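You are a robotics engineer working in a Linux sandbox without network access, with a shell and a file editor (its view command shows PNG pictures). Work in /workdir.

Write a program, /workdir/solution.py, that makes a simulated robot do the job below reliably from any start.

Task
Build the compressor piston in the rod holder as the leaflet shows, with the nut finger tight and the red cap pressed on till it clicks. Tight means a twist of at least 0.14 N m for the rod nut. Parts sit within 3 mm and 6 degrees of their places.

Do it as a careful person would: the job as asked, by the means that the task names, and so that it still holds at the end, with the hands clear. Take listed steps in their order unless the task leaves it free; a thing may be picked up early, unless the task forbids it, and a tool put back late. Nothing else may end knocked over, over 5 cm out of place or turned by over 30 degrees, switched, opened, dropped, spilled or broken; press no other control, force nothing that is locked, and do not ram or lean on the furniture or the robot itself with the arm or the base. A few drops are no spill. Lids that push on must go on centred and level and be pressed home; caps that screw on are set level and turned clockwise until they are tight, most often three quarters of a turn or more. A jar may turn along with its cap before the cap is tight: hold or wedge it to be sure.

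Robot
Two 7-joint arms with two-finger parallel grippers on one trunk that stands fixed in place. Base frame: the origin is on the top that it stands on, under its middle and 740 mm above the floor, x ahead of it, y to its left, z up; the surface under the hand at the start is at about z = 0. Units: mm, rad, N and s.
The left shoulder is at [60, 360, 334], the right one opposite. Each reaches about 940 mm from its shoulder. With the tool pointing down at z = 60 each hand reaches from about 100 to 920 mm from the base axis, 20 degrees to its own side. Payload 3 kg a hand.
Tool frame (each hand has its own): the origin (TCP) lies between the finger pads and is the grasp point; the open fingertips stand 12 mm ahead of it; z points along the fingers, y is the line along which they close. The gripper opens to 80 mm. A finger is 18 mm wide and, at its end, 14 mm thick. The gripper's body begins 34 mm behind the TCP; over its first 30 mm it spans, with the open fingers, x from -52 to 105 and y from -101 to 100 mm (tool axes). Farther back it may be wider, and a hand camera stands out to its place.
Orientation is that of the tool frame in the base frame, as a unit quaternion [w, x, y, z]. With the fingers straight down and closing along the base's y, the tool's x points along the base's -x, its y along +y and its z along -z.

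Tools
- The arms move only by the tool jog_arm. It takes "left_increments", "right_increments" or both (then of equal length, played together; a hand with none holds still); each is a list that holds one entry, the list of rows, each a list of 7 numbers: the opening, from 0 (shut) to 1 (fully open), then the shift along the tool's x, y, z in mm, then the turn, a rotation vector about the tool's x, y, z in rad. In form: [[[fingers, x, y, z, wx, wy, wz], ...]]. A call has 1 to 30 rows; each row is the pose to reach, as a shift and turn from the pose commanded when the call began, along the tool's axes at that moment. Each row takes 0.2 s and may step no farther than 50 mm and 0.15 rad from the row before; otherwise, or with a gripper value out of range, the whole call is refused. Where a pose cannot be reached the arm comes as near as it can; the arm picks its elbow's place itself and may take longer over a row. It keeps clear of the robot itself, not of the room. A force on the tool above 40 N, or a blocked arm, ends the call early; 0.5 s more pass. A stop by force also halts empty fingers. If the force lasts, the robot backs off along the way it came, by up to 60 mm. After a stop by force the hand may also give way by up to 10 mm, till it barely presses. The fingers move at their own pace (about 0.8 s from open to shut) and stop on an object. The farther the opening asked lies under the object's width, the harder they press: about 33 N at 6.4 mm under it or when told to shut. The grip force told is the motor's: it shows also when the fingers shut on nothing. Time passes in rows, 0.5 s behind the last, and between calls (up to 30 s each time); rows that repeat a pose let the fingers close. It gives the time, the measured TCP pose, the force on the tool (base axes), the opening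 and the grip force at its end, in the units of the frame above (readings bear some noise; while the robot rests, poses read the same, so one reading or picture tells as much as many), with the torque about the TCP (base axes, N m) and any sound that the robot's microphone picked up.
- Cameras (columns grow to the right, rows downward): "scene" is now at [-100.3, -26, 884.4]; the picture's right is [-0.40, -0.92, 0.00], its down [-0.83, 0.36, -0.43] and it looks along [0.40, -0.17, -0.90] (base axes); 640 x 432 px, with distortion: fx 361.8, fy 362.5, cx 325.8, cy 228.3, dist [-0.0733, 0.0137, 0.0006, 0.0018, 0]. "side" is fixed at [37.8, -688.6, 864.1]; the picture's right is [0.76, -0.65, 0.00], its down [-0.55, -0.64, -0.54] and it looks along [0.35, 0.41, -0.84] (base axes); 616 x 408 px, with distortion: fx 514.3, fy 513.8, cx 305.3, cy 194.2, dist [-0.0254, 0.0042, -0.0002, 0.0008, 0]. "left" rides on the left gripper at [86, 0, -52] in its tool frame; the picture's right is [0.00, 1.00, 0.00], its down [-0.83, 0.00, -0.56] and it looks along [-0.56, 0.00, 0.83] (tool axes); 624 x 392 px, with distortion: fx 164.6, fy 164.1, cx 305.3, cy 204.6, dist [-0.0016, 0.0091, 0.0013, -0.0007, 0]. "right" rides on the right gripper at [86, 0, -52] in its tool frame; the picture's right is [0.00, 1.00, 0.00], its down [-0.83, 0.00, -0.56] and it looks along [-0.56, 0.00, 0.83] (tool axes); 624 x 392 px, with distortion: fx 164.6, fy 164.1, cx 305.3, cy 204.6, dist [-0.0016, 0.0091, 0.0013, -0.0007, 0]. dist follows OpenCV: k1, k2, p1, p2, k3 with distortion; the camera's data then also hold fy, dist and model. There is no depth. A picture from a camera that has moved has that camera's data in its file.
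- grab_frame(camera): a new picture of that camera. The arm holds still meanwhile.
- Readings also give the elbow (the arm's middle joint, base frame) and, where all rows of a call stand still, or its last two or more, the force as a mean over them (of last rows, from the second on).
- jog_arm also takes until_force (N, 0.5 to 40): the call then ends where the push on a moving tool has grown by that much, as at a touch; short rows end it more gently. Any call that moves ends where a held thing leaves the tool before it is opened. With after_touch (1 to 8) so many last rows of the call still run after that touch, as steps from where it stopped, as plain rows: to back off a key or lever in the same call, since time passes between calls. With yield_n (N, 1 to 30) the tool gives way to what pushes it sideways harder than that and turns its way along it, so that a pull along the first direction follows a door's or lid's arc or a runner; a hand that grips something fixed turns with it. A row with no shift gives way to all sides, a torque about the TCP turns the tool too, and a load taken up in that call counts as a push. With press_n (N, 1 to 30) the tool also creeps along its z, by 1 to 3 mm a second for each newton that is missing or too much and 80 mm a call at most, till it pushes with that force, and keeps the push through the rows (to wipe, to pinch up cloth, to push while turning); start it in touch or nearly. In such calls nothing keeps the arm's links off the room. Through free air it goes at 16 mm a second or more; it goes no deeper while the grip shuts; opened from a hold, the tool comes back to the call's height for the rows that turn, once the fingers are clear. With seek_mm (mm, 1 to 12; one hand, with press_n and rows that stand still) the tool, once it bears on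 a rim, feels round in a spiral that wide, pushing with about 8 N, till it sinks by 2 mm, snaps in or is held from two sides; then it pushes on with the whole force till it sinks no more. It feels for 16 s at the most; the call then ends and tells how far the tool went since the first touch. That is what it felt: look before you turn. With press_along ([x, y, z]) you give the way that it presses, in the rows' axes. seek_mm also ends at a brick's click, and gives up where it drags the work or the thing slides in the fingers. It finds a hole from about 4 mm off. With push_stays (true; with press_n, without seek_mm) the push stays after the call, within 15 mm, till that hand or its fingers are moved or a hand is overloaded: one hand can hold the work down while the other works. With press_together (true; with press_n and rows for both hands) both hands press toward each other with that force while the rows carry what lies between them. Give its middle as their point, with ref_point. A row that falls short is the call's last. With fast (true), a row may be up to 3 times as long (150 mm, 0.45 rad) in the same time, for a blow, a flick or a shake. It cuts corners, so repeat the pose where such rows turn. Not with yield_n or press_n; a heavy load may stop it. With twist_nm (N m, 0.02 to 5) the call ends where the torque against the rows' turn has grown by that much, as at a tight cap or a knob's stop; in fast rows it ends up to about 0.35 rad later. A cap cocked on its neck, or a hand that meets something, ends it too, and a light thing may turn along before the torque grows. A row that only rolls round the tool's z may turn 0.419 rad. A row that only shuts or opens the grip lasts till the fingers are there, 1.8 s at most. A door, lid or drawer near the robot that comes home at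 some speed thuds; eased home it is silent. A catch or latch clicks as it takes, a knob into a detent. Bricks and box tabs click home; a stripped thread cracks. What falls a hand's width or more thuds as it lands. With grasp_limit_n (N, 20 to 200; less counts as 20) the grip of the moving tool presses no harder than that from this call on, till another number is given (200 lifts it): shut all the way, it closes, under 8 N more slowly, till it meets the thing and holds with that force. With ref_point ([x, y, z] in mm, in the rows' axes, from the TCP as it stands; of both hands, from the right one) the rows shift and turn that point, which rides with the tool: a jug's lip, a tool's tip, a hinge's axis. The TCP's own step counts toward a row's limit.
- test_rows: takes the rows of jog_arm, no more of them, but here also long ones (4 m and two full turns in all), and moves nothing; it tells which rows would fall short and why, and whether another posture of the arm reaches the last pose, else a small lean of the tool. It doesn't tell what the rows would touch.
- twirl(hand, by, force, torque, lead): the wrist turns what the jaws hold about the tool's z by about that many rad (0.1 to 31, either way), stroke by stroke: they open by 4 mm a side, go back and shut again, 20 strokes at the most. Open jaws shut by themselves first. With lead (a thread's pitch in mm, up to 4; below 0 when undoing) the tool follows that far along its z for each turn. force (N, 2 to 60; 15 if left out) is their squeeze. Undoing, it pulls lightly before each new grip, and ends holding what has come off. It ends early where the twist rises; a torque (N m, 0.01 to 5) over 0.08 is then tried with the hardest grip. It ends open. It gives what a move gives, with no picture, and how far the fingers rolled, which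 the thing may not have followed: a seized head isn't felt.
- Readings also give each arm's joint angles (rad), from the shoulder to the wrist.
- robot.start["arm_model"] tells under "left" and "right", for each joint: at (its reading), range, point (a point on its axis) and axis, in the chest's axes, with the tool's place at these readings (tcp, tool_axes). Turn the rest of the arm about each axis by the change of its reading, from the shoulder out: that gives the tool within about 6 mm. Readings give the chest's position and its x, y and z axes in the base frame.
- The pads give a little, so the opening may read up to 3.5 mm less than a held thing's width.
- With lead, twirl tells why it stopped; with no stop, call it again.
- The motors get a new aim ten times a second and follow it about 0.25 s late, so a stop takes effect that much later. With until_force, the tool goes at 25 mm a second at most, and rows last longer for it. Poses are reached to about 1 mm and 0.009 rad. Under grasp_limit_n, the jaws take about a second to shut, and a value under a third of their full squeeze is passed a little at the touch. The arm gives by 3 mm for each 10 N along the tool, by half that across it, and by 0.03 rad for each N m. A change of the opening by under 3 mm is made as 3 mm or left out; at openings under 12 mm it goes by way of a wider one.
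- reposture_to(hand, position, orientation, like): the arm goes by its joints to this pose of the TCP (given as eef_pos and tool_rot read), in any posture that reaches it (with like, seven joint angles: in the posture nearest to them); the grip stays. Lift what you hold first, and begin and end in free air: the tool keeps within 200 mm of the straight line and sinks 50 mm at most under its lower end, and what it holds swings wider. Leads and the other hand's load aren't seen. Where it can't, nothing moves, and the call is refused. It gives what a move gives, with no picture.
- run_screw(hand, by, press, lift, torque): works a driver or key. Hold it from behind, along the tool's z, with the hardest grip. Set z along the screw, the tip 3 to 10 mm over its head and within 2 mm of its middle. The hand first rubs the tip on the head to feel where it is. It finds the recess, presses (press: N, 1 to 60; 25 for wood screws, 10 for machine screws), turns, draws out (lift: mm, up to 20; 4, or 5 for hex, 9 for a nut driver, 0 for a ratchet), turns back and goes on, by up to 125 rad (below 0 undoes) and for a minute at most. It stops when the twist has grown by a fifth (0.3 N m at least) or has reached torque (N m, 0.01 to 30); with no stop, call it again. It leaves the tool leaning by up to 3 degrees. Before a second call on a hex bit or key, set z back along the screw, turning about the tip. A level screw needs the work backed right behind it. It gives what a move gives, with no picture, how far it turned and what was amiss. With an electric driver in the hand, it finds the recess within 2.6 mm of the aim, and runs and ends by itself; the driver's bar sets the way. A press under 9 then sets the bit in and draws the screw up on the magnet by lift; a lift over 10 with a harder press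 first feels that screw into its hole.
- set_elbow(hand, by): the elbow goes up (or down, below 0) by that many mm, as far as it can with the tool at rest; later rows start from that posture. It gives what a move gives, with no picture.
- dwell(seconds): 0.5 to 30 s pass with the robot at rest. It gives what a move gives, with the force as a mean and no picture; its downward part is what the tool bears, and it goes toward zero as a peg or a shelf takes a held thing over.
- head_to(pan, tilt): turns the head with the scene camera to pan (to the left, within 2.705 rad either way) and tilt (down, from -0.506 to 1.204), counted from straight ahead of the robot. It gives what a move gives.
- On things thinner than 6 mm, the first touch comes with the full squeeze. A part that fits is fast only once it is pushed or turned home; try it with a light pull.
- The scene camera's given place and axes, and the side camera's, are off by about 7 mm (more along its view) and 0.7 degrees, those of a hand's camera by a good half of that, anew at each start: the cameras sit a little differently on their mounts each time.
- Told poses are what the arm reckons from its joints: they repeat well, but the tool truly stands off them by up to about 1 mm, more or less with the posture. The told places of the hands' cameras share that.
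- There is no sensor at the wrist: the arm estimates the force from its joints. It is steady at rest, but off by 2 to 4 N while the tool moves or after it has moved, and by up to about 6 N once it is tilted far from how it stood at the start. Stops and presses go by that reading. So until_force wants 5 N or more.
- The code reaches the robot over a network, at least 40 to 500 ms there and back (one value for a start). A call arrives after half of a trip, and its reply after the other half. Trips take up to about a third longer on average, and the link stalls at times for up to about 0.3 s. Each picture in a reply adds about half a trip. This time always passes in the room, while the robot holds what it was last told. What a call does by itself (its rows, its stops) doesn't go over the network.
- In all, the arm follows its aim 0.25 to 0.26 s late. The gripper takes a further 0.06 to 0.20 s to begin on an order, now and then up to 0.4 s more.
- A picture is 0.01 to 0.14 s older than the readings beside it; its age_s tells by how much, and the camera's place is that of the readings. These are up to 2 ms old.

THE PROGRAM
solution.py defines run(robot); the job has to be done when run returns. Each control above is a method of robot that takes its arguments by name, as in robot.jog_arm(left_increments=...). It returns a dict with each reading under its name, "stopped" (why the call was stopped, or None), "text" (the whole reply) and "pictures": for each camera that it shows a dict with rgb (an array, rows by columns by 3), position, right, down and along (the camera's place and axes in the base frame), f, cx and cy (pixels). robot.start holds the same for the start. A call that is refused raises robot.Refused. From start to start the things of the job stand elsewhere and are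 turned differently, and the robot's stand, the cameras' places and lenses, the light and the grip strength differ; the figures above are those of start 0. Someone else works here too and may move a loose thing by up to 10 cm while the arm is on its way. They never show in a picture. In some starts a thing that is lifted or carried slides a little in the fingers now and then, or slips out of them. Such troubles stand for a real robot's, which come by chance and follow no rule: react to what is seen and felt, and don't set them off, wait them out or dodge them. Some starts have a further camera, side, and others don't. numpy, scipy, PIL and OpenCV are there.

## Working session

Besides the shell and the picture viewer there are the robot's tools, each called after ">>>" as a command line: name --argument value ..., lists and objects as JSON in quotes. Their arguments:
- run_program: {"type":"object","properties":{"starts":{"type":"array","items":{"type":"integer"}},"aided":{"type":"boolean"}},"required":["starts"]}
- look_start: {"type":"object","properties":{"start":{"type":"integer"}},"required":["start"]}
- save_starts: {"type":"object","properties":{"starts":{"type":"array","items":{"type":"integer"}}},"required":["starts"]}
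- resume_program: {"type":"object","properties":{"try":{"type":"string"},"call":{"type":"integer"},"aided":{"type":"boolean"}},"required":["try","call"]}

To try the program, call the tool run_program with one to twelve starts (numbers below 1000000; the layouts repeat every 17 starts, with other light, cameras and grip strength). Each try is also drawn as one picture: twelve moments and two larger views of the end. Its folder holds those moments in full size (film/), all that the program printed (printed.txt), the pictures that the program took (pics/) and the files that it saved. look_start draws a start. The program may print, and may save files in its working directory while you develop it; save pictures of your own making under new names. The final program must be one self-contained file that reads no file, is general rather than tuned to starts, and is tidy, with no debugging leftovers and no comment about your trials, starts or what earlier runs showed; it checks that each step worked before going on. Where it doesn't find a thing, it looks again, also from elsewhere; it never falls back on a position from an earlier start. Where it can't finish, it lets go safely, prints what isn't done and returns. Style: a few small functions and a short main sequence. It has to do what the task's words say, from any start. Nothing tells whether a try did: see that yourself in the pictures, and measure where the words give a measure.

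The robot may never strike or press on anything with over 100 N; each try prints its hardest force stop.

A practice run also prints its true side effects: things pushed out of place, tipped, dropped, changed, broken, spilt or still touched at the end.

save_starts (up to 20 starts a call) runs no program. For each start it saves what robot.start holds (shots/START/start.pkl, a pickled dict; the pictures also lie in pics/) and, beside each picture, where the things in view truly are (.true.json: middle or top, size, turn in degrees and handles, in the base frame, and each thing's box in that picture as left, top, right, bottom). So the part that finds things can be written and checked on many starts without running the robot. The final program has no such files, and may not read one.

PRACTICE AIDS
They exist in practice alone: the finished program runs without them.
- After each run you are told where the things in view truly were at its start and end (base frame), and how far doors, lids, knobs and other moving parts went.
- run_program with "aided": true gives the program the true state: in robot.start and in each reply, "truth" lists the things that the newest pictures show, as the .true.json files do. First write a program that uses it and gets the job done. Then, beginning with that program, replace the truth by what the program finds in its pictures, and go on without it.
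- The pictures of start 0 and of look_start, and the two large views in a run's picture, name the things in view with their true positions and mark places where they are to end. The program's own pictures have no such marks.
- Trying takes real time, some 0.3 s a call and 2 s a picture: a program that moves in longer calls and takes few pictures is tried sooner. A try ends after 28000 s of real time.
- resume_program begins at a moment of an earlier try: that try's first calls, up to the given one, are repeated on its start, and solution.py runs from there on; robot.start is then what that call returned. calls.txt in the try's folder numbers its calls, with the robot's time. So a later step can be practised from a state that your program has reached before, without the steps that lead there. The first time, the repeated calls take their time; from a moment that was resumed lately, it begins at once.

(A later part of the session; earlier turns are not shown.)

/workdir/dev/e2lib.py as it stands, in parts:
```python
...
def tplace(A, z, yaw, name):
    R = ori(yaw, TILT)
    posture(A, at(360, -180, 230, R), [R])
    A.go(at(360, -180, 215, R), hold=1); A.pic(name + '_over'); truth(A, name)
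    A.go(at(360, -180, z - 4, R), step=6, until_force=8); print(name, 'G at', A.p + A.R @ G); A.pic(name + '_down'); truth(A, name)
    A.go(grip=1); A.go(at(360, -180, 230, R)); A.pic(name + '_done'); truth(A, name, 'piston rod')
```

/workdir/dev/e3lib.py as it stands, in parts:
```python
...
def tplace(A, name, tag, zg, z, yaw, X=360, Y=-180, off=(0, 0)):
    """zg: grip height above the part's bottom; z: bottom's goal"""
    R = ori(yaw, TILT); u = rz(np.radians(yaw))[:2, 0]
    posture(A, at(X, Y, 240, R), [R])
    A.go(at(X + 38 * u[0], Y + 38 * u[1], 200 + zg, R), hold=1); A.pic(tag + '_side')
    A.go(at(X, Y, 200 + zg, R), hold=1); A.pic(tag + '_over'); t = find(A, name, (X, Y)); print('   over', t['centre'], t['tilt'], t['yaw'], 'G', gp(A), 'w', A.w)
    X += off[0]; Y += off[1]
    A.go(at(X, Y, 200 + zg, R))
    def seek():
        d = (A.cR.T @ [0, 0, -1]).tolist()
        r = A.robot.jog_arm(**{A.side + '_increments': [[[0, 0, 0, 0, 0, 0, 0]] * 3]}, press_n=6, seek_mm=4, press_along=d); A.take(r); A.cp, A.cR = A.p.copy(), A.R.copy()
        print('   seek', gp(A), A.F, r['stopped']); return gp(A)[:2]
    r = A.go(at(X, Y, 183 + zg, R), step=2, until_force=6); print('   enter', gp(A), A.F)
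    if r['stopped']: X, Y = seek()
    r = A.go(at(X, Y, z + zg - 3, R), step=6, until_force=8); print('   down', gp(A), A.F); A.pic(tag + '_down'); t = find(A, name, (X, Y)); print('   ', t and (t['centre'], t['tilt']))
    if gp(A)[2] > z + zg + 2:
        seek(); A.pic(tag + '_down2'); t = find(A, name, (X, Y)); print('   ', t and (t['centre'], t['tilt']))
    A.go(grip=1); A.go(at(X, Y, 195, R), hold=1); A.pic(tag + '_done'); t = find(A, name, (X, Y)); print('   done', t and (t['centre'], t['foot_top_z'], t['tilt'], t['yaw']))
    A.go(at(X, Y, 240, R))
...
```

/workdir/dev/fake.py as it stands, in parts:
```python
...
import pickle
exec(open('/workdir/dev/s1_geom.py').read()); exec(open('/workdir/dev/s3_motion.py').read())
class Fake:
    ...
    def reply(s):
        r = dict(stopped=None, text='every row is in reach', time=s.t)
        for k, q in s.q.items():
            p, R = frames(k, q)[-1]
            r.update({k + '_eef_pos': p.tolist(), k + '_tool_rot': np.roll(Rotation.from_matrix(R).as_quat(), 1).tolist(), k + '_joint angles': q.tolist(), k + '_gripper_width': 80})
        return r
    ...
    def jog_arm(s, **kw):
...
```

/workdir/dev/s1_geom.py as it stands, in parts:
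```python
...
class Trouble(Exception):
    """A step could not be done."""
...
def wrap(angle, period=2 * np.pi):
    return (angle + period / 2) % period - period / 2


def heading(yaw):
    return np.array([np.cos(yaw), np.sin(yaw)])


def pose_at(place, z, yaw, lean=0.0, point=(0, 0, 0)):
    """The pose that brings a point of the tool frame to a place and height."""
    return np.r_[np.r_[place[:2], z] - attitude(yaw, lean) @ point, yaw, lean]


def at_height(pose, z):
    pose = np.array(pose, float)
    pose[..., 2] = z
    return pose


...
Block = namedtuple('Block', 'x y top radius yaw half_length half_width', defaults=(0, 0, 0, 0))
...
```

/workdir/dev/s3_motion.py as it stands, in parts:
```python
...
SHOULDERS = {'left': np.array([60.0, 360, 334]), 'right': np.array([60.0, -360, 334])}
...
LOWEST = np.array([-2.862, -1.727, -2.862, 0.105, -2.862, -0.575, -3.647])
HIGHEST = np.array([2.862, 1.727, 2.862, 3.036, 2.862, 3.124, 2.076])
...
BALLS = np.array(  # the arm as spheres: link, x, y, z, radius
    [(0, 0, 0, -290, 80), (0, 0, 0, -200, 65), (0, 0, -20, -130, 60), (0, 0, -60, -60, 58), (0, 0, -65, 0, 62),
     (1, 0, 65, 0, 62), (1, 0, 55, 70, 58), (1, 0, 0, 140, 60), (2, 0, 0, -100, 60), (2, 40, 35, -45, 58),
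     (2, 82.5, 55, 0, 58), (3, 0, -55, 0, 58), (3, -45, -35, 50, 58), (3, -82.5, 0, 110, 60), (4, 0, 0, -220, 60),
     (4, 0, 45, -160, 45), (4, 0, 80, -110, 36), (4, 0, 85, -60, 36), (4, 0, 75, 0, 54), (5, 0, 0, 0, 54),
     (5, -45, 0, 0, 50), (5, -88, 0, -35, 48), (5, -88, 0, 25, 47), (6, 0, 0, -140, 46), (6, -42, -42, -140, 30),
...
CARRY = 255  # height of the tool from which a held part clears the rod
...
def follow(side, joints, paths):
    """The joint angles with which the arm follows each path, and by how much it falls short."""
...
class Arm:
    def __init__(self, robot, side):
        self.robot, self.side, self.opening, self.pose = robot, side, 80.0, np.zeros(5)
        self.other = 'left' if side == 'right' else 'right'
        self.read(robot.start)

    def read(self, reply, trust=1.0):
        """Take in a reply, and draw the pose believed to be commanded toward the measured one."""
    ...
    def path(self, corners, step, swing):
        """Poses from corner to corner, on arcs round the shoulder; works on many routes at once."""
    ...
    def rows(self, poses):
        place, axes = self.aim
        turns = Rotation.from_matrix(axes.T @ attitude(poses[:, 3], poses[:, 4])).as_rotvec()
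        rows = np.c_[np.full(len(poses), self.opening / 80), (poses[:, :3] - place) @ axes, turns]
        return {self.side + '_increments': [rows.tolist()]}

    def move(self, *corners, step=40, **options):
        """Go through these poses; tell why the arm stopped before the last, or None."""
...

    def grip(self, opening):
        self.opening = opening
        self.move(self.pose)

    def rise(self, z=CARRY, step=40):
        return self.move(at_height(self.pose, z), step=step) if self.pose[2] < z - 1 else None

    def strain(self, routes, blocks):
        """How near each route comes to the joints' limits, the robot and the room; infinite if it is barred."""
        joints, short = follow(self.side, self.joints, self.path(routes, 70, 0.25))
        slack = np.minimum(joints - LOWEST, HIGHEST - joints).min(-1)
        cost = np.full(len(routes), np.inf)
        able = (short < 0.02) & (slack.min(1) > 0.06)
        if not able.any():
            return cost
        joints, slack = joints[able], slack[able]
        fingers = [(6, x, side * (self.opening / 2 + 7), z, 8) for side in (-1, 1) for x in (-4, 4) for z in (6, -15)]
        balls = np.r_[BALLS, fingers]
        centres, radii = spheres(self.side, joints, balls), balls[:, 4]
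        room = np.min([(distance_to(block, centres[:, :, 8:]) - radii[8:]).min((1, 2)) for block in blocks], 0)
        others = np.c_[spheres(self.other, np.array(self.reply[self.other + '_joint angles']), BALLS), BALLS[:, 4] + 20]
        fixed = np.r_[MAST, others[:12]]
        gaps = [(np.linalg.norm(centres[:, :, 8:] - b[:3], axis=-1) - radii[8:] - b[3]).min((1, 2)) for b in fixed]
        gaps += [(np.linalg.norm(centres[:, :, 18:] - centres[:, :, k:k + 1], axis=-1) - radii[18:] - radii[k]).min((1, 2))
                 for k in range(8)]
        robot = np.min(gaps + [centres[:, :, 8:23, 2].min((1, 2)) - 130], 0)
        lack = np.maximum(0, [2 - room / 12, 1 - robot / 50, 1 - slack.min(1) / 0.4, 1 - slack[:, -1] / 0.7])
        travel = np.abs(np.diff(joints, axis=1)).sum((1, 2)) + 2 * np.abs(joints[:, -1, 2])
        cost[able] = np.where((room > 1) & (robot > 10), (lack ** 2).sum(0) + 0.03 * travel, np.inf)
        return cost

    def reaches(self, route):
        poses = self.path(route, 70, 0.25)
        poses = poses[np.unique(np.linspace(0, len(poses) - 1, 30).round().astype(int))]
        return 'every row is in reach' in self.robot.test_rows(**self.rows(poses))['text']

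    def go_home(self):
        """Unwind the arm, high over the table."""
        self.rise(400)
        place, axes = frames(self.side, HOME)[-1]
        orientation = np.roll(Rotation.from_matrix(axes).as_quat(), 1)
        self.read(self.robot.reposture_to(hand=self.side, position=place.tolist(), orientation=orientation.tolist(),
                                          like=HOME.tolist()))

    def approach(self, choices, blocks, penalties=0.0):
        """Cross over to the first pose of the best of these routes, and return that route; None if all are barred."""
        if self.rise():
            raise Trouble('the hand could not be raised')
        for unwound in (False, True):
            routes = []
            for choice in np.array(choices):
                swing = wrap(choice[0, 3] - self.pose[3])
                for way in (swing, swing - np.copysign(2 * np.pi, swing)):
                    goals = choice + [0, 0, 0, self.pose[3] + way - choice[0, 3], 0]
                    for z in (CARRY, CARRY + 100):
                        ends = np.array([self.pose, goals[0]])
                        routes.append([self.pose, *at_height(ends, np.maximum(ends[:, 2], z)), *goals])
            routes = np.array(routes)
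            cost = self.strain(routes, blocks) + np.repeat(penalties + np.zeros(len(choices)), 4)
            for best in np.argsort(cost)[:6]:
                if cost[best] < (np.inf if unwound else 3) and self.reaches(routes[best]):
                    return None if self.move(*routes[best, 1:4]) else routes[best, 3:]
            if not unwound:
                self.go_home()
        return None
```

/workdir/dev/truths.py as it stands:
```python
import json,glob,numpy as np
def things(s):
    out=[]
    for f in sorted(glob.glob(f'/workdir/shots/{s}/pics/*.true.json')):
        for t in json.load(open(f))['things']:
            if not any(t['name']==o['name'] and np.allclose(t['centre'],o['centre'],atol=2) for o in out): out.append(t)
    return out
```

View /workdir/v/a.png

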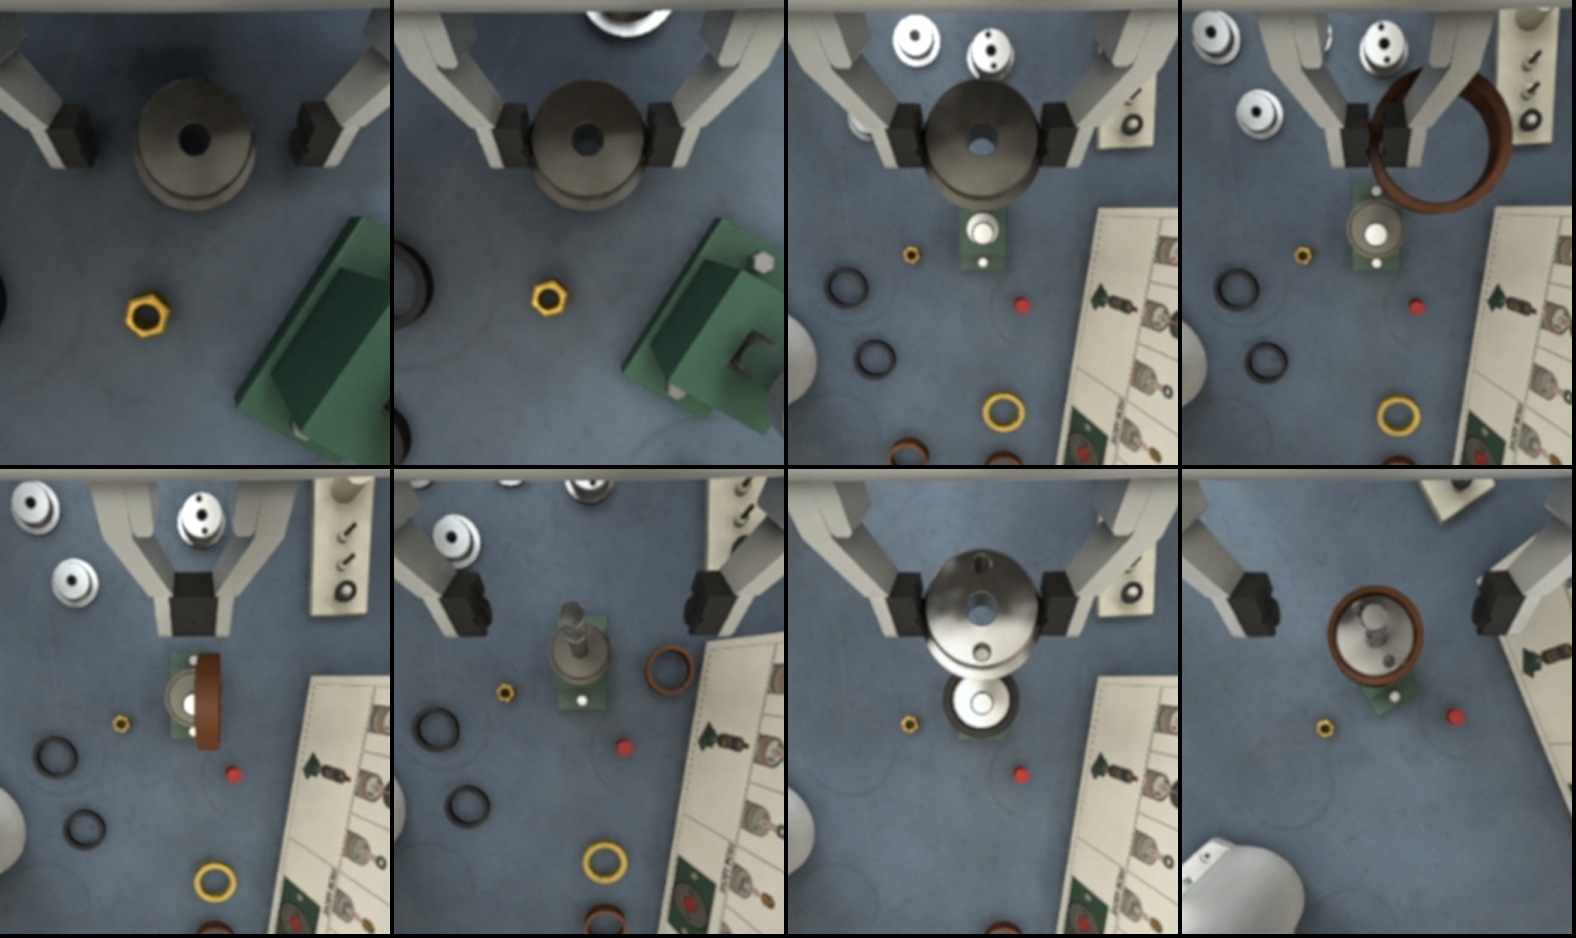

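```bash
cd /workdir; for r in 013 016 017 018; do echo == $r; cut -c1-420 runs/${r}_start0/printed.txt | tail -22; done
```

```text
== 013
stopped: stopped in row 3 (right hand): the force on the tool passed its limit at 46 N (the readings are from after the stop); the commanded pose is now the measured one
nut0 pick G [ 276.7 -212.5  118.8]
stopped: stopped in row 3 (right hand): the force on the tool passed its limit at 45 N (the readings are from after the stop); the commanded pose is now the measured one
   w 0.0 G [ 278.8 -211.4  113.1] [269.0, -215.0, 6.0]
stopped: stopped in row 2 (right hand): the force on the tool passed its limit at 52 N (the readings are from after the stop); the commanded pose is now the measured one
stopped: stopped in row 3 (right hand): the force on the tool passed its limit at 61 N (the readings are from after the stop); the commanded pose is now the measured one
nut0 pick G [ 279.4 -209.1   97.1]
stopped: stopped in row 5 (right hand): the force on the tool passed its limit at 52 N (the readings are from after the stop); the commanded pose is now the measured one
   w 0.0 G [ 277.4 -210.8   73.4] [269.0, -215.0, 6.0]
stopped: stopped in row 2 (right hand): the force on the tool passed its limit at 41 N (the readings are from after the stop); the commanded pose is now the measured one
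stopped: stopped in row 3 (right hand): the force on the tool passed its limit at 41 N (the readings are from after the stop); the commanded pose is now the measured one
nut0 pick G [ 281.7 -211.1   63. ]
   w 0.0 G [ 274.2 -212.3   41.4] [269.0, -215.0, 6.0]
   moved [269.0, -215.0, 6.0] 0
stopped: stopped in row 4 (right hand): the force on the tool passed its limit at 47 N (the readings are from after the stop); the commanded pose is now the measured one
nut pick [ 269.6 -216.9   14.7]
   w 18.5 [ 269.8 -215.8   48.9] [267.0, -215.0, 41.0] 0
it found no way there; nothing moved
stopped: stopped in row 3 (right hand): the force on the tool passed its limit at 42 N (the readings are from after the stop); the commanded pose is now the measured one
   nut_over [ 302.9 -209.8   57.8] [-3.7 -0.5 -3.6] w 18.5 []
stopped: stopped in row 4 (right hand): the force on the tool changed by as much as was asked; the commanded pose now lies on the row's line, as far along as the tool got
   nut_down [ 303.3 -209.9   56.4] [-1.2  0.3 -3.2] w 18.5 []
== 016
twirl {'by': 6.28, 'lead': 1.75} t 530.3 [ 360.  -181.8  195.3] [0.5 1.1 1.6] [-0.28 -0.1   0.2 ] w 29.5 q7 -2.916 None ['stops so far: 7, the hardest at 55 N', 'fingers rolled: 6.283', 'strokes: 3'] ['stopped', 'text', 'time', 'chest position', 'chest axes', 'head pan, tilt', 'stops so far', 'fingers rolled', 'strokes', 'truth', 'pictures']
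   nut_t0 [ 360.  -181.8  195.3] [0.5 1.1 1.6] w 29.5 [([360.0, -180.0, 186.0], [180.0, 192.0], 0, 150.0)]
    top plate [360.0, -180.0, 162.0] -74.0 0
    rod washer [360.0, -180.0, 169.0] -44.0 0
twirl {'by': 6.28, 'lead': 1.75} t 557.4 [ 360.4 -180.7  193.3] [0.3 2.8 1.7] [-0.32 -0.06  0.04] w 29.5 q7 -2.827 None ['stops so far: 7, the hardest at 55 N', 'fingers rolled: 6.283', 'strokes: 3'] ['stopped', 'text', 'time', 'chest position', 'chest axes', 'head pan, tilt', 'stops so far', 'fingers rolled', 'strokes', 'truth', 'pictures']
   nut_t1 [ 360.4 -180.7  193.3] [0.3 2.8 1.7] w 29.5 [([360.0, -180.0, 184.0], [178.0, 190.0], 0, 150.0)]
    top plate [360.0, -180.0, 162.0] -74.0 0
    rod washer [360.0, -180.0, 169.0] -45.0 0
twirl {'by': 6.28, 'lead': 1.75} t 584.6 [ 360.5 -181.   192.5] [-1.3  2.7  1.3] [-0.42 -0.2  -0.06] w 29.5 q7 -2.798 None ['stops so far: 7, the hardest at 55 N', 'fingers rolled: 6.283', 'strokes: 3'] ['stopped', 'text', 'time', 'chest position', 'chest axes', 'head pan, tilt', 'stops so far', 'fingers rolled', 'strokes', 'truth', 'pictures']
   nut_t2 [ 360.5 -181.   192.5] [-1.3  2.7  1.3] w 29.5 [([360.0, -180.0, 183.0], [177.0, 189.0], 0, 149.0)]
    top plate [360.0, -180.0, 162.0] -75.0 0
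    rod washer [360.0, -180.0, 169.0] -45.0 0
twirl {'by': 6.28, 'lead': 1.75} t 612.0 [ 359.8 -181.3  190.9] [-0.6  5.2 -0.3] [-0.62 -0.13  0.16] w 29.5 q7 -2.78 None ['stops so far: 7, the hardest at 55 N', 'fingers rolled: 6.283', 'strokes: 3'] ['stopped', 'text', 'time', 'chest position', 'chest axes', 'head pan, tilt', 'stops so far', 'fingers rolled', 'strokes', 'truth', 'pictures']
   nut_t3 [ 359.8 -181.3  190.9] [-0.6  5.2 -0.3] w 29.5 [([360.0, -180.0, 181.0], [175.0, 187.0], 0, 149.0)]
    top plate [360.0, -180.0, 162.0] -75.0 0
    rod washer [360.0, -180.0, 169.0] -45.0 0
== 017
[ 410.7 -281.3  249.2]
    thread cap [411.0, -281.0, 7.0] -85.0 0
stopped: stopped in row 6 (left hand): the arm was blocked (forearm on something outside); the commanded pose is now the measured one
    thread cap [411.0, -281.0, 7.0] -85.0 0
0.0
   cap_over [ 359.8 -180.5  216.1] [-0.6  3.1  3.9] w 0.0 []
stopped: stopped in row 10 (left hand): the force on the tool changed by as much as was asked; the commanded pose now lies on the row's line, as far along as the tool got
   cap_down5 [ 360.2 -180.5  207.3] [-1.   1.8  3.6] w 0.0 []
['hardest press of base, trunk or arm so far: 46 N', 'stops so far: 8, the hardest at 55 N', "stopped in row 10 (left hand): the force on the tool changed by as much as was asked; the commanded pose now lies on the row's line, as far along as the tool got"]
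stopped: stopped in row 5 (left hand): the force on the tool changed by as much as was asked; the commanded pose now lies on the row's line, as far along as the tool got
   cap_down10 [ 359.5 -180.8  207.1] [-0.1  2.3  3.1] w 0.0 []
['hardest press of base, trunk or arm so far: 46 N', 'stops so far: 8, the hardest at 55 N', "stopped in row 5 (left hand): the force on the tool changed by as much as was asked; the commanded pose now lies on the row's line, as far along as the tool got"]
stopped: stopped in row 7 (left hand): the force on the tool changed by as much as was asked; the commanded pose now lies on the row's line, as far along as the tool got
   cap_down15 [ 360.  -180.8  207.2] [1.  2.8 1.6] w 0.0 []
['hardest press of base, trunk or arm so far: 46 N', 'stops so far: 8, the hardest at 55 N', "stopped in row 7 (left hand): the force on the tool changed by as much as was asked; the commanded pose now lies on the row's line, as far along as the tool got"]
stopped: stopped in row 9 (left hand): the force on the tool changed by as much as was asked; the commanded pose now lies on the row's line, as far along as the tool got
   cap_down20 [ 359.8 -181.4  207.2] [1.2 4.1 2.9] w 0.0 []
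['hardest press of base, trunk or arm so far: 46 N', 'stops so far: 8, the hardest at 55 N', "stopped in row 9 (left hand): the force on the tool changed by as much as was asked; the commanded pose now lies on the row's line, as far along as the tool got"]
stopped: stopped in row 12 (left hand): the force on the tool changed by as much as was asked; the commanded pose now lies on the row's line, as far along as the tool got
   cap_down28 [ 360.2 -181.   207.1] [0.2 0.6 3.9] w 0.0 []
['hardest press of base, trunk or arm so far: 46 N', 'stops so far: 8, the hardest at 55 N', "stopped in row 12 (left hand): the force on the tool changed by as much as was asked; the commanded pose now lies on the row's line, as far along as the tool got"]
   cap_done [ 359.7 -179.5  250. ] [-0.6  1.7  0.9] w 40.0 []
== 018
cap pick G [ 410.9 -281.     4.9]
   w 18.0 G [ 410.8 -281.1   40. ] [411.0, -281.0, 42.0]
   cap_over [ 360.6 -179.7  218.9] [-1.4  4.2 -0.5] w 18.0 [([360.0, -180.0, 207.0], [200.0, 214.0], 0, 25.0)]
stopped: stopped in row 11 (right hand): the force on the tool changed by as much as was asked; the commanded pose now lies on the row's line, as far along as the tool got
   cap_down5 [ 361.1 -179.1  205.7] [-0.1  4.8  0. ] w 18.0 [([360.0, -179.0, 194.0], [187.0, 201.0], 0, 25.0)]
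[ 360.2 -179.8  192.1] ([], ['stopped', 'text', 'time', "right joints allow a turn about the tool's z of", 'chest position', 'chest axes', 'head pan, tilt', 'stops so far', 'stopped in row 11 (right hand)', 'truth', 'pictures'])
stopped: stopped in row 4 (right hand): the force on the tool changed by as much as was asked; the commanded pose now lies on the row's line, as far along as the tool got
   cap_down10 [ 361.1 -179.2  204.7] [-0.8  4.7 -0.6] w 18.0 [([360.0, -179.0, 193.0], [186.0, 200.0], 0, 25.0)]
[ 360.2 -180.   191.1] (['heard: snap'], ['stopped', 'text', 'time', "right joints allow a turn about the tool's z of", 'chest position', 'chest axes', 'head pan, tilt', 'heard', 'stops so far', 'stopped in row 4 (right hand)', 'truth', 'pictures'])
stopped: stopped in row 4 (right hand): the force on the tool changed by as much as was asked; the commanded pose now lies on the row's line, as far along as the tool got
   cap_down15 [ 361.5 -179.1  204.7] [-0.8  4.6 -0.8] w 18.0 [([361.0, -179.0, 193.0], [186.0, 200.0], 0, 25.0)]
[ 360.6 -179.8  191.1] ([], ['stopped', 'text', 'time', "right joints allow a turn about the tool's z of", 'chest position', 'chest axes', 'head pan, tilt', 'stops so far', 'stopped in row 4 (right hand)', 'truth', 'pictures'])
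stopped: stopped in row 5 (right hand): the force on the tool changed by as much as was asked; the commanded pose now lies on the row's line, as far along as the tool got
   cap_down20 [ 361.9 -179.6  204.6] [-1.5  4.2 -0.8] w 18.0 [([361.0, -179.0, 193.0], [186.0, 200.0], 0, 25.0)]
[ 361.  -180.3  191. ] ([], ['stopped', 'text', 'time', "right joints allow a turn about the tool's z of", 'chest position', 'chest axes', 'head pan, tilt', 'stops so far', 'stopped in row 5 (right hand)', 'truth', 'pictures'])
stopped: stopped in row 7 (right hand): the force on the tool changed by as much as was asked; the commanded pose now lies on the row's line, as far along as the tool got
   cap_down28 [ 362.1 -179.3  204.1] [-0.7  2.7 -1.3] w 18.0 [([361.0, -179.0, 193.0], [186.0, 200.0], 1, 26.0)]
[ 361.3 -180.   190.5] ([], ['stopped', 'text', 'time', "right joints allow a turn about the tool's z of", 'chest position', 'chest axes', 'head pan, tilt', 'stops so far', 'stopped in row 7 (right hand)', 'truth', 'pictures'])
stopped: stopped in row 3 (right hand): the force on the tool changed by as much as was asked; the commanded pose now lies on the row's line, as far along as the tool got
   cap_pull [ 361.2 -178.8  204.1] [ 0.1  2.4 -0.8] w 18.0 [([360.0, -179.0, 193.0], [186.0, 200.0], 1, 26.0)]
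[ 360.4 -179.5  190.5] ([], ['stopped', 'text', 'time', "right joints allow a turn about the tool's z of", 'chest position', 'chest axes', 'head pan, tilt', 'stops so far', 'stopped in row 3 (right hand)', 'truth', 'pictures'])
   cap_done [ 361.5 -179.4  253.4] [-0.5  3.8 -1.1] w 40.0 []
```

```bash
cd /workdir; for r in 009 010 011; do echo == $r; cut -c1-200 runs/${r}_start0/printed.txt | grep -E "enter|down|seek|done" | tail -24; done
```

```text
== 009
   enter [ 359.6 -180.   195.6] [ 0.4  1.9 -0.4]
   down [ 360.  -179.8   92.2] [0.1 2.5 2.3]
   done ([360.0, -180.0, 90.0], [80.0, 100.0], 0, -98.0)
   enter [ 360.2 -179.8  198.8] [0.6 1.4 0.3]
   seek [ 361.5 -180.9  198.9] [-1.   1.7  2.7] ['head pan, tilt: [-0.41, 1.122]', 'stops so far: 1, the hardest at 40 N']
   down [ 361.5 -180.5  199. ] [-0.9  1.4  0.1]
   done ([369.0, -180.0, 172.0], [139.0, 206.0], 83, 60.0)
   enter [ 361.6 -180.2  202. ] [-0.3  2.3 -0.1]
   seek [ 366.5 -180.2  196.3] [0.6 2.7 1.9] ['stops so far: 1, the hardest at 40 N', 'stopped in row 3 (right hand): it sank and bears again, or is held from two sides; the commanded pose is now the 
   down [ 366.9 -179.8  196.3] [-0.4  3.5  2.6]
   done ([218.0, -46.0, 7.0], [0.0, 13.0], 0, -98.0)
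   enter [ 359.9 -179.7  186.2] [ 0.4  2.7 -1.1]
   down [ 360.  -180.   104.9] [-0.1  3.  -0.5]
   done ([360.0, -180.0, 104.0], [99.0, 108.0], 1, 109.0)
== 010
   enter [ 360.5 -180.4  187.6] [ 1.1  3.1 -0.5]
   down [ 360.7 -180.    93.5] [-0.4  3.3  2.1]
   done ([361.0, -180.0, 94.0], [88.0, 100.0], 0, 9.0)
   enter [ 361.7 -180.1  191. ] [-0.4  1.6 -1.7]
   down [ 361.  -179.9  108.2] [-1.3  0.7  0.4]
   done ([360.0, -180.0, 107.0], [100.0, 114.0], 0, -66.0)
   enter [ 360.  -178.5  185.6] [ 0.1  1.4 -2.3]
   down [ 360.3 -178.2  108.6] [ 0.6  1.4 -0.5]
   done ([360.0, -180.0, 109.0], [105.0, 113.0], 0, 109.0)
   enter [ 359.9 -177.3  190.7] [ 0.4  2.3 -0.4]
   down [ 360.2 -178.3  121.3] [-0.5  0.1  0.7]
   done ([360.0, -180.0, 107.0], [100.0, 114.0], 0, -66.0)
   enter [ 360.4 -179.8  186. ] [-0.6  1.2  0.2]
   down [ 360.1 -180.2  120.9] [-0.3  3.2  1.5]
   done ([360.0, -179.0, 123.0], [119.0, 127.0], 0, 0.0)
== 011
   enter [ 360.3 -183.3  203.3] [ 0.   2.8 -1. ]
   seek [ 358.2 -180.9  150. ] [ 0.5  2.7 -1.3] None
   down [ 358.3 -180.7  135. ] [0.5 2.9 1. ]
   done ([360.0, -180.0, 107.0], [100.0, 114.0], 0, -66.0)
   enter [ 362.7 -180.4  186.3] [-0.1  3.1  0.3]
   down [ 362.5 -179.8  140.6] [-1.4  1.9 -1.8]
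   seek [ 358.2 -179.6  134.8] [ 1.9  2.  -0.3] stopped in row 3 (right hand): it sank and bears again, or is held from two sides; the commanded pose is now the measured one
   done ([360.0, -179.0, 123.0], [119.0, 127.0], 0, -1.0)
   enter [ 360.2 -179.8  193.3] [-2.   2.3 -1.7]
   down [ 360.3 -179.9  149.8] [-0.4  2.7 -0.6]
   done ([360.0, -180.0, 149.0], [140.0, 157.0], 0, -90.0)
   enter [ 361.7 -179.8  187.2] [ 0.9  3.8 -2.3]
   down [ 361.4 -179.9  149.5] [-0.9  4.3  0.6]
   done ([361.0, -180.0, 151.0], [145.0, 157.0], 0, 51.0)
   pin1_down [ 360.2 -159.6  170.7] [ 0.9  2.3 -1.9] w 4.8 [([360.0, -163.0, 156.0], [145.0, 166.0], 0, -87.0)]
   pin1_done [ 360.2 -159.5  191.3] [-0.3  2.8 -0.4] w 15.8 [([360.0, -163.0, 156.0], [145.0, 166.0], 0, -87.0)]
   pin2_down [ 361.8 -200.5  171.4] [ 1.6  1.6 -0.4] w 4.8 [([362.0, -195.0, 156.0], [145.0, 166.0], 0, 93.0)]
   pin2_done [ 360.8 -200.1  191.2] [ 0.7  1.  -1.7] w 15.8 [([360.0, -196.0, 156.0], [145.0, 166.0], 0, 93.0)]
```

```bash
cd /workdir; grep -E "^(nut|rack|calib)" runs/021_start34/log.txt | cut -c1-200; python - <<'E'
import re
s=open('/workdir/dev/s3_motion.py').read()
a=s.index("    def approach(self")
s=s[:a]+'''    def choose(self, routes, blocks, penalties=0.0, limit=np.inf):
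        """The best of these routes from where the tool is; None if all are barred."""
        routes = np.array([[self.pose, *route] for route in routes])
        cost = self.strain(routes, blocks) + penalties
        return next((routes[k, 1:] for k in np.argsort(cost)[:6] if cost[k] < limit and self.reaches(routes[k])), None)

    def crossings(self, route):
        """The ways over the table to a route's start: turning left or right; low, high, or coming in from outside."""
        swing = wrap(route[0, 3] - self.pose[3])
        outward = route[0, :2] - SHOULDERS[self.side][:2]
        for way in (swing, swing - np.copysign(2 * np.pi, swing)):
            goals = route + [0, 0, 0, self.pose[3] + way - route[0, 3], 0]
            for z, out in ((CARRY, 0), (CARRY + 100, 0), (CARRY, 140)):
                ends = np.array([self.pose, goals[0] + np.r_[outward * out / np.linalg.norm(outward), 0, 0, 0]])
                yield [*at_height(ends, np.maximum(ends[:, 2], z)), *goals]

    def leave(self):
        """Go up to the carrying height, the way that the tool came down."""
        way_out, self.way_out = self.way_out, None
        if way_out is not None and self.pose[2] < 200:
            self.go(np.r_[way_out[:3], self.pose[3:]])
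        self.rise()

    def approach(self, choices, blocks, penalties=0.0):
        """Cross over to the first pose of the best of these routes, and return that route."""
        self.leave()
        penalties = np.repeat(penalties + np.zeros(len(choices)), 6)
        for limit in (3, np.inf):
            route = self.choose([way for c in np.array(choices) for way in self.crossings(c)], blocks, penalties, limit)
            if route is not None:
                self.way_out = route[1]
                self.go(*route[:3])
                return route[2:]
            if limit < np.inf:
                self.go_home()
        raise Trouble('the hand finds no way there')

    def park(self):
        """Swing out of the way of the other arm."""
        shoulder = SHOULDERS[self.side][:2]
        outward = np.sign(shoulder[1])
        self.rise(430)
        self.move(pose_at(shoulder + 420 * heading(-0.3 * outward), 430, 0),
                  pose_at(shoulder + 440 * heading(outward), 430, 0.8 * outward))


'''
s=s.replace('''    def grip(self, opening):
        self.opening = opening
        self.move(self.pose)

    def rise(self, z=CARRY, step=40):
        return self.move(at_height(self.pose, z), step=step) if self.pose[2] < z - 1 else None
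''','''    def go(self, *corners, **options):
        stop = self.move(*corners, **options)
        if stop:
            raise Trouble('the arm stopped: ' + stop)

    def grip(self, opening):
        self.opening = opening
        self.move(self.pose)

    def rise(self, z=CARRY, step=40):
        if self.pose[2] < z - 1:
            self.go(at_height(self.pose, z), step=step)

    def feel(self, width):
        """Press down and feel round for the way in."""
        down = (self.aim[1].T @ [0, 0, -1]).tolist()
        self.read(self.robot.jog_arm(**self.rows(np.tile(self.pose, (3, 1))), press_n=6, seek_mm=width, press_along=down))
''')
s=s.replace("""        self.other = 'left' if side == 'right' else 'right'
""","""        self.other, self.way_out = 'left' if side == 'right' else 'right', None
""")
s=s.replace("""        balls = np.r_[BALLS, fingers]
""","""        balls = np.r_[BALLS, fingers, [(6, -8, 0, 11, max(self.opening / 2 - 8, self.width / 2))]]
""")
open('/workdir/dev/s3_motion.py','w').write(s)
E
```

```text
calib [[362.79, -184.0, 74.33, 0.0, 0.72]]
calib [[435.69, -227.19, 164.33, -1.31, 0.72]]
calib [[402.0, -183.21, 74.33, 1.57, 0.72]]
calib [[362.0, -238.0, 98.0, 1.57, 0.0]]
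rack [[489.34, 50.97, 215.0, 0.05, 0.0]]
rack None
nut [272.0, -218.0] None
```

```bash
cd /workdir; sed -i 's/max(self.opening \/ 2 - 8, self.width \/ 2)/self.opening \/ 2 - 8/' dev/s3_motion.py
cat > /tmp/a.py <<'E'
from fake import *
from truths import things
import time
np.set_printoptions(precision=2,suppress=True,linewidth=200)
YAWS = np.radians(np.arange(-180, 180, 15)); G=(-8,0,11); SL=0.72
def ahead(p,d): return p+np.r_[d*heading(p[3]),0,0,0]
for s in (0,5,14,7,8,16):
    T=things(s); side='right' if s in (0,5,14) else 'left'; h=(360,-180 if side=='right' else 220)
    r=Fake(s); arm=Arm(r,side); Arm(r,arm.other).park(); arm.read(r.reply()); arm.go_home()
    base=[Block(1000,0,450,0,0,300,2000)]+[Block(545+d+85,h[1],(d+25)*1.8,0,np.pi/2,215,105) for d in range(0,150,25)]
    def feas(routes,blocks):
        R=np.array([[arm.pose,*w] for c in np.array(routes) for w in arm.crossings(c)])
        c=arm.strain(R,blocks).reshape(len(routes),6)
        return ''.join('.' if not np.isfinite(v) else str(min(9,int(v))) for v in c.min(1)), ''.join('.' if not np.isfinite(v.min()) else str(v.argmin()%3) for v in c)
    arm.opening=0
    if s in (0,7):
      for lean in (SL,0.84):
        for z in (93,160):
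          print(s,'place',lean,z,feas([[ahead(pose_at(h,225,a,lean,G),70),pose_at(h,225,a,lean,G),pose_at(h,z,a,lean,G)] for a in YAWS],base))
      print(s,'place v',feas([[ahead(pose_at(h,225,a),40),pose_at(h,225,a),pose_at(h,166,a)] for a in YAWS],base))
    for t in T:
        xy=np.array(t['centre'][:2]); rr=np.linalg.norm(xy-SHOULDERS[side][:2])
        if t['name']!='rod nut' and (rr>200 or t['centre'][2]>15): continue
        blocks=base+[Block(*h,45,0,np.pi/2,55,30),Block(*h,195,8),Block(*h,167,28)]+[Block(*o['centre'][:2],o['foot_top_z'][1],o['size'][0]/2) for o in T if o is not t and o['name'] not in('leaflet','piston rod') and t['name']!='rod nut']
        if t['name']=='rod nut':
            arm.opening=34; t0=time.time()
            print(s,'nut',round(rr),feas([[ahead(pose_at(xy,65,a),60),pose_at(xy,65,a),pose_at(xy,15,a)] for a in YAWS],blocks),round(time.time()-t0,1))
        else:
            arm.opening=70
            for lean in (SL,0.84):
                print(s,t['name'],round(rr),lean,feas([[ahead(pose_at(xy,55,a,lean,G),80),pose_at(xy,55,a,lean,G),pose_at(xy,8,a,lean,G)] for a in YAWS],blocks))
E
dev/py /tmp/a.py
```

```text
0 place 0.72 93 ('............0000........', '............0000........')
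0 place 0.72 160 ('...........000000.......', '...........000000.......')
0 place 0.84 93 ('...........000000.......', '...........000000.......')
0 place 0.84 160 ('...........000000.......', '...........000000.......')
0 place v ('........................', '........................')
0 sealing ring 155 0.72 ('........................', '........................')
0 sealing ring 155 0.84 ('........................', '........................')
0 sealing ring 153 0.72 ('........................', '........................')
0 sealing ring 153 0.84 ('...........112..........', '...........000..........')
0 nut 254 ('........................', '........................') 0.1
5 sealing ring 165 0.72 ('........................', '........................')
5 sealing ring 165 0.84 ('...........1............', '...........0............')
5 sealing ring 167 0.72 ('............2...........', '............2...........')
5 sealing ring 167 0.84 ('...........223..........', '...........000..........')
5 nut 340 ('..........3.............', '..........2.............') 0.1
14 sealing ring 166 0.72 ('........................', '........................')
14 sealing ring 166 0.84 ('........................', '........................')
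14 nut 270 ('........................', '........................') 0.1
7 place 0.72 93 ('..........000...........', '..........000...........')
7 place 0.72 160 ('.........0000...........', '.........0000...........')
7 place 0.84 93 ('.........00000..........', '.........00000..........')
7 place 0.84 160 ('........000000..........', '........000000..........')
7 place v ('........................', '........................')
7 ring carrier 141 0.72 ('........................', '........................')
7 ring carrier 141 0.84 ('........................', '........................')
7 ring carrier 127 0.72 ('........................', '........................')
7 ring carrier 127 0.84 ('............2...........', '............0...........')
7 ring carrier 170 0.72 ('........................', '........................')
7 ring carrier 170 0.84 ('............11..........', '............00..........')
7 nut 291 ('........................', '........................') 0.1
8 ring carrier 184 0.72 ('........................', '........................')
8 ring carrier 184 0.84 ('........................', '........................')
8 ring carrier 165 0.72 ('...........43...........', '...........00...........')
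8 ring carrier 165 0.84 ('........................', '........................')
8 ring carrier 124 0.72 ('........................', '........................')
8 ring carrier 124 0.84 ('........................', '........................')
8 nut 315 ('........................', '........................') 0.1
16 nut 312 ('........................', '........................') 0.1
```

```bash
cd /workdir; cat > /tmp/b.py <<'E'
from fake import *
np.set_printoptions(precision=2,suppress=True,linewidth=200)
YAWS = np.radians(np.arange(-180, 180, 15)); G=(-8,0,11); SL=0.72
def ahead(p,d): return p+np.r_[d*heading(p[3]),0,0,0]
s=0; side='right'; h=(360,-180)
r=Fake(s); arm=Arm(r,side); Arm(r,arm.other).park(); arm.read(r.reply()); arm.go_home(); print(arm.pose)
for a in YAWS[::2]:
    c=np.array([ahead(pose_at(h,225,a),40),pose_at(h,225,a),pose_at(h,166,a)])
    R=np.array([[arm.pose,*w] for w in arm.crossings(c)])
    j,short=follow(side,arm.joints,arm.path(R,70,0.25)); slack=np.minimum(j-LOWEST,HIGHEST-j)
    print(round(np.degrees(a)),short,slack.min((1,2)),slack.min(1).argmin(1),j[0,-1])
E
dev/py /tmp/b.py; cat dev/kin.py | head -60
```

```text
[ 498.35 -271.14  424.88    0.4     0.01]
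-180 [0.02 0.02 0.02 0.03 0.03 0.02] [ 0.11  0.11  0.11 -1.15 -1.12 -1.52] [3 3 3 6 6 6] [ 0.83 -0.29 -0.33  2.87 -0.18  0.54 -2.48]
-150 [0.03 0.03 0.02 0.02 0.02 0.02] [-0.68 -0.61 -0.95  0.1   0.1   0.09] [6 6 6 3 3 3] [-0.27 -0.41  0.93  2.85  0.58  0.63  2.75]
-120 [0.03 0.03 0.02 0.02 0.02 0.02] [-0.23 -0.19 -0.41  0.12  0.12 -0.01] [6 6 6 3 3 6] [-0.15 -0.36  0.79  2.86  0.46  0.59  2.31]
-90 [0.02 0.02 0.02 0.02 0.03 0.02] [ 0.16  0.17  0.12 -0.29 -0.26 -0.58] [3 3 6 6 6 6] [-0.02 -0.32  0.64  2.87  0.36  0.57  1.86]
-60 [0.02 0.02 0.02 0.03 0.03 0.02] [ 0.17  0.17  0.16 -0.8  -0.77 -1.14] [3 3 3 6 6 6] [ 0.1  -0.3   0.5   2.87  0.28  0.56  1.39]
-30 [0.02 0.02 0.02 0.03 0.03 0.02] [ 0.16  0.16  0.16 -1.31 -1.27 -1.66] [3 3 3 6 6 6] [ 0.2  -0.29  0.39  2.87  0.21  0.55  0.92]
0 [0.02 0.02 0.02 0.03 0.03 0.02] [ 0.16  0.16  0.16 -1.8  -1.75 -2.16] [3 3 3 6 6 6] [ 0.28 -0.28  0.29  2.87  0.16  0.54  0.43]
30 [0.02 0.02 0.02 0.03 0.03 0.03] [ 0.16  0.16  0.16 -3.58 -3.54 -4.26] [3 3 3 6 6 6] [ 0.36 -0.28  0.21  2.88  0.11  0.54 -0.06]
60 [0.02 0.02 0.02 0.03 0.03 0.02] [ 0.16  0.16  0.16 -3.14 -3.1  -3.77] [3 3 3 6 6 6] [ 0.43 -0.27  0.12  2.88  0.06  0.54 -0.55]
90 [0.02 0.02 0.02 0.03 0.03 0.02] [ 0.16  0.16  0.16 -2.67 -2.63 -3.26] [3 3 3 6 6 6] [ 0.52 -0.27  0.03  2.88  0.02  0.54 -1.04]
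120 [0.02 0.02 0.02 0.03 0.03 0.03] [ 0.16  0.16  0.16 -2.18 -2.14 -2.7 ] [3 3 3 6 6 6] [ 0.61 -0.27 -0.08  2.88 -0.04  0.54 -1.53]
150 [0.02 0.02 0.02 0.03 0.03 0.03] [ 0.16  0.16  0.15 -1.67 -1.63 -2.11] [3 3 3 6 6 6] [ 0.72 -0.28 -0.2   2.88 -0.11  0.54 -2.  ]
SHOULDER = {'left': np.array([60., 360, 334]), 'right': np.array([60., -360, 334])}
SIGN = {'left': np.array([-1., 1, -1, 1, -1, 1, -1]), 'right': np.ones(7)}
LO = np.array([-2.862, -1.727, -2.862, 0.105, -2.862, -0.575, -3.647]); HI = np.array([2.862, 1.727, 2.862, 3.036, 2.862, 3.124, 2.076])
OFFSETS = np.array([[0, 0, 0], [0, 0, 0], [0, 0, 316], [82.5, 0, 0], [-82.5, 0, 384], [0, 0, 0], [-88, 0, 207.]])
def turn(axis, a):
    a = np.asarray(a, float); R = np.zeros(a.shape + (3, 3)); i, j = (axis + 1) % 3, (axis + 2) % 3
    R[..., axis, axis] = 1; R[..., i, i] = R[..., j, j] = np.cos(a); R[..., j, i] = np.sin(a); R[..., i, j] = -np.sin(a)
    return R
def frames(side, q):
    q = np.asarray(q, float) * SIGN[side]; R = np.broadcast_to(np.eye(3), q.shape[:-1] + (3, 3)); p = SHOULDER[side]; out = []
    for k in range(7):
        p = p + R @ OFFSETS[k]; R = R @ turn(1 if k % 2 else 2, q[..., k]); out.append((p, R))
    return out
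def postures(side, p, R, n=72):
    q7 = np.linspace(LO[6], HI[6], n) * SIGN[side][6]
    R6 = R @ turn(2, -q7); u = p - R6 @ OFFSETS[6] - SHOULDER[side]
    a, b = OFFSETS[2] + OFFSETS[3], OFFSETS[4]
    with np.errstate(invalid='ignore'):
        q4 = np.arccos(((u * u).sum(1) - a @ a - b @ b) / 2 / np.hypot(a[0], a[2]) / np.hypot(b[0], b[2])) + np.arctan2(a[0], a[2]) - np.arctan2(b[0], b[2])
        v = turn(1, -q4) @ a + b; w = np.einsum('nji,nj->ni', R6, u); out = []
        for s in (1, -1):
            q6 = np.arctan2(-w[:, 0], w[:, 2]) + s * np.arccos(v[:, 2] / np.hypot(w[:, 0], w[:, 2]))
            q6 = (q6 + 2) % (2 * np.pi) - 2
            R5 = R6 @ turn(1, -q6); w5 = np.einsum('nji,nj->ni', R5, u) / v[:, :1]
            q5 = np.arctan2(-w5[:, 1], w5[:, 0]); R3 = R5 @ turn(2, -q5) @ turn(1, -q4)
            for t in (1, -1):
                out.append(np.stack([np.arctan2(t * R3[:, 1, 2], t * R3[:, 0, 2]), t * np.arccos(R3[:, 2, 2]), np.arctan2(t * R3[:, 2, 1], -t * R3[:, 2, 0]), q4, q5, q6, q7], 1))
    q = np.concatenate(out) * SIGN[side]
    return q[((q > LO) & (q < HI)).all(1)]

# frame, x, y, z, radius
BALLS = np.array([
    (0, 0, 0, -290, 80), (0, 0, 0, -200, 65), (0, 0, -20, -130, 60), (0, 0, -60, -60, 58), (0, 0, -65, 0, 62),
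    (1, 0, 65, 0, 62), (1, 0, 55, 70, 58), (1, 0, 0, 140, 60),
    (2, 0, 0, -100, 60), (2, 40, 35, -45, 58), (2, 82.5, 55, 0, 58),
    (3, 0, -55, 0, 58), (3, -45, -35, 50, 58), (3, -82.5, 0, 110, 60),
    (4, 0, 0, -220, 60), (4, 0, 45, -160, 45), (4, 0, 80, -110, 36), (4, 0, 85, -60, 36), (4, 0, 75, 0, 54),
    (5, 0, 0, 0, 54), (5, -45, 0, 0, 50), (5, -88, 0, -35, 48), (5, -88, 0, 25, 47),
    (6, 0, 0, -140, 46), (6, -42, -42, -140, 30), (6, 0, 0, -105, 34), (6, -40, 0, -66, 21), (6, 92, 0, -64, 21), (6, 60, 0, -86, 10)]
    + [(6, 0, y, z, r) for y in (-82, -55, -27, 0, 27, 55, 82) for z, r in ((-56, 24), (-95, 26))]
    + [(6, 0, y, z, 12) for y in (-49, 49) for z in (0, -20)], float)
def balls(side, q):
    f = frames(side, q)
    return np.stack([f[int(b[0])][0] + f[int(b[0])][1] @ b[1:4] for b in BALLS], -2)
def gaps(a, ra, b, rb):
    return (np.linalg.norm(a[..., :, None, :] - b[..., None, :, :], axis=-1) - ra[:, None] - rb).min((-1, -2))
def robot_gap(side, q, other_q):
    B = balls(side, q); r = BALLS[:, 4]; far, near = BALLS[:, 0] >= 5, BALLS[:, 0] <= 1
    far[18] = True
    other = 'left' if side == 'right' else 'right'
    mast = np.linspace([10, 0, 0], [-100, 0, 885], 14)
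    return np.min([gaps(B[..., far, :], r[far], B[..., near, :], r[near]), gaps(B[..., 4:, :], r[4:], balls(other, other_q), r) - 20,
                   gaps(B[..., 4:, :], r[4:], mast, np.full(14, 60.))], 0)
def margin(q): return np.minimum(q - LO, HI - q).min(-1)
```

```bash
cd /workdir; sed -i 's/(short < 0.02)/(short < 0.08)/' dev/s3_motion.py; sed -i "s/ahead(pose_at(xy,65,a),60),pose_at(xy,65,a),pose_at(xy,15,a)/ahead(pose_at(xy,55,a,SL,G),80),pose_at(xy,55,a,SL,G),pose_at(xy,4,a,SL,G)/" /tmp/a.py; dev/py /tmp/a.py
```

```text
0 place 0.72 93 ('......10000000000000001.', '......00000000000000000.')
0 place 0.72 160 ('......10000000000000001.', '......00000000000000000.')
0 place 0.84 93 ('......10000000000000001.', '......00000000000000002.')
0 place 0.84 160 ('......10000000000000001.', '......00000000000000002.')
0 place v ('11111.111111111111111111', '00000.000000000000000022')
0 sealing ring 155 0.72 ('........................', '........................')
0 sealing ring 155 0.84 ('.................22.....', '.................02.....')
0 sealing ring 153 0.72 ('........................', '........................')
0 sealing ring 153 0.84 ('.........111123.........', '.........220000.........')
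0 nut 254 ('.....................3..', '.....................2..') 0.2
5 sealing ring 165 0.72 ('........................', '........................')
5 sealing ring 165 0.84 ('..........21............', '..........20............')
5 sealing ring 167 0.72 ('.........2112...........', '.........2222...........')
5 sealing ring 167 0.84 ('.......54312232.........', '.......22000000.........')
5 nut 340 ('....210013..............', '....222000..............') 0.2
14 sealing ring 166 0.72 ('........................', '........................')
14 sealing ring 166 0.84 ('........................', '........................')
14 nut 270 ('........................', '........................') 0.2
7 place 0.72 93 ('...1000000000000001.....', '...0000000000000000.....')
7 place 0.72 160 ('...1000000000000001.....', '...0000000000000000.....')
7 place 0.84 93 ('...1000000000000001.....', '...0000000000000000.....')
7 place 0.84 160 ('...1000000000000001.....', '...0000000000000000.....')
7 place v ('.111111111111111111111..', '.000000000000000000111..')
7 ring carrier 141 0.72 ('........................', '........................')
7 ring carrier 141 0.84 ('.......44...............', '.......20...............')
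7 ring carrier 127 0.72 ('........................', '........................')
7 ring carrier 127 0.84 ('............22..........', '............02..........')
7 ring carrier 170 0.72 ('.............11111......', '.............22222......')
7 ring carrier 170 0.84 ('...........211111111....', '...........000000222....')
7 nut 291 ('...10003................', '...22000................') 0.2
8 ring carrier 184 0.72 ('......433...............', '......200...............')
8 ring carrier 184 0.84 ('......333...............', '......000...............')
8 ring carrier 165 0.72 ('...........4331.........', '...........0022.........')
8 ring carrier 165 0.84 ('..............222.......', '..............022.......')
8 ring carrier 124 0.72 ('........................', '........................')
8 ring carrier 124 0.84 ('........................', '........................')
8 nut 315 ('....00000...............', '....00000...............') 0.2
16 nut 312 ('.344....................', '.222....................') 0.2
```

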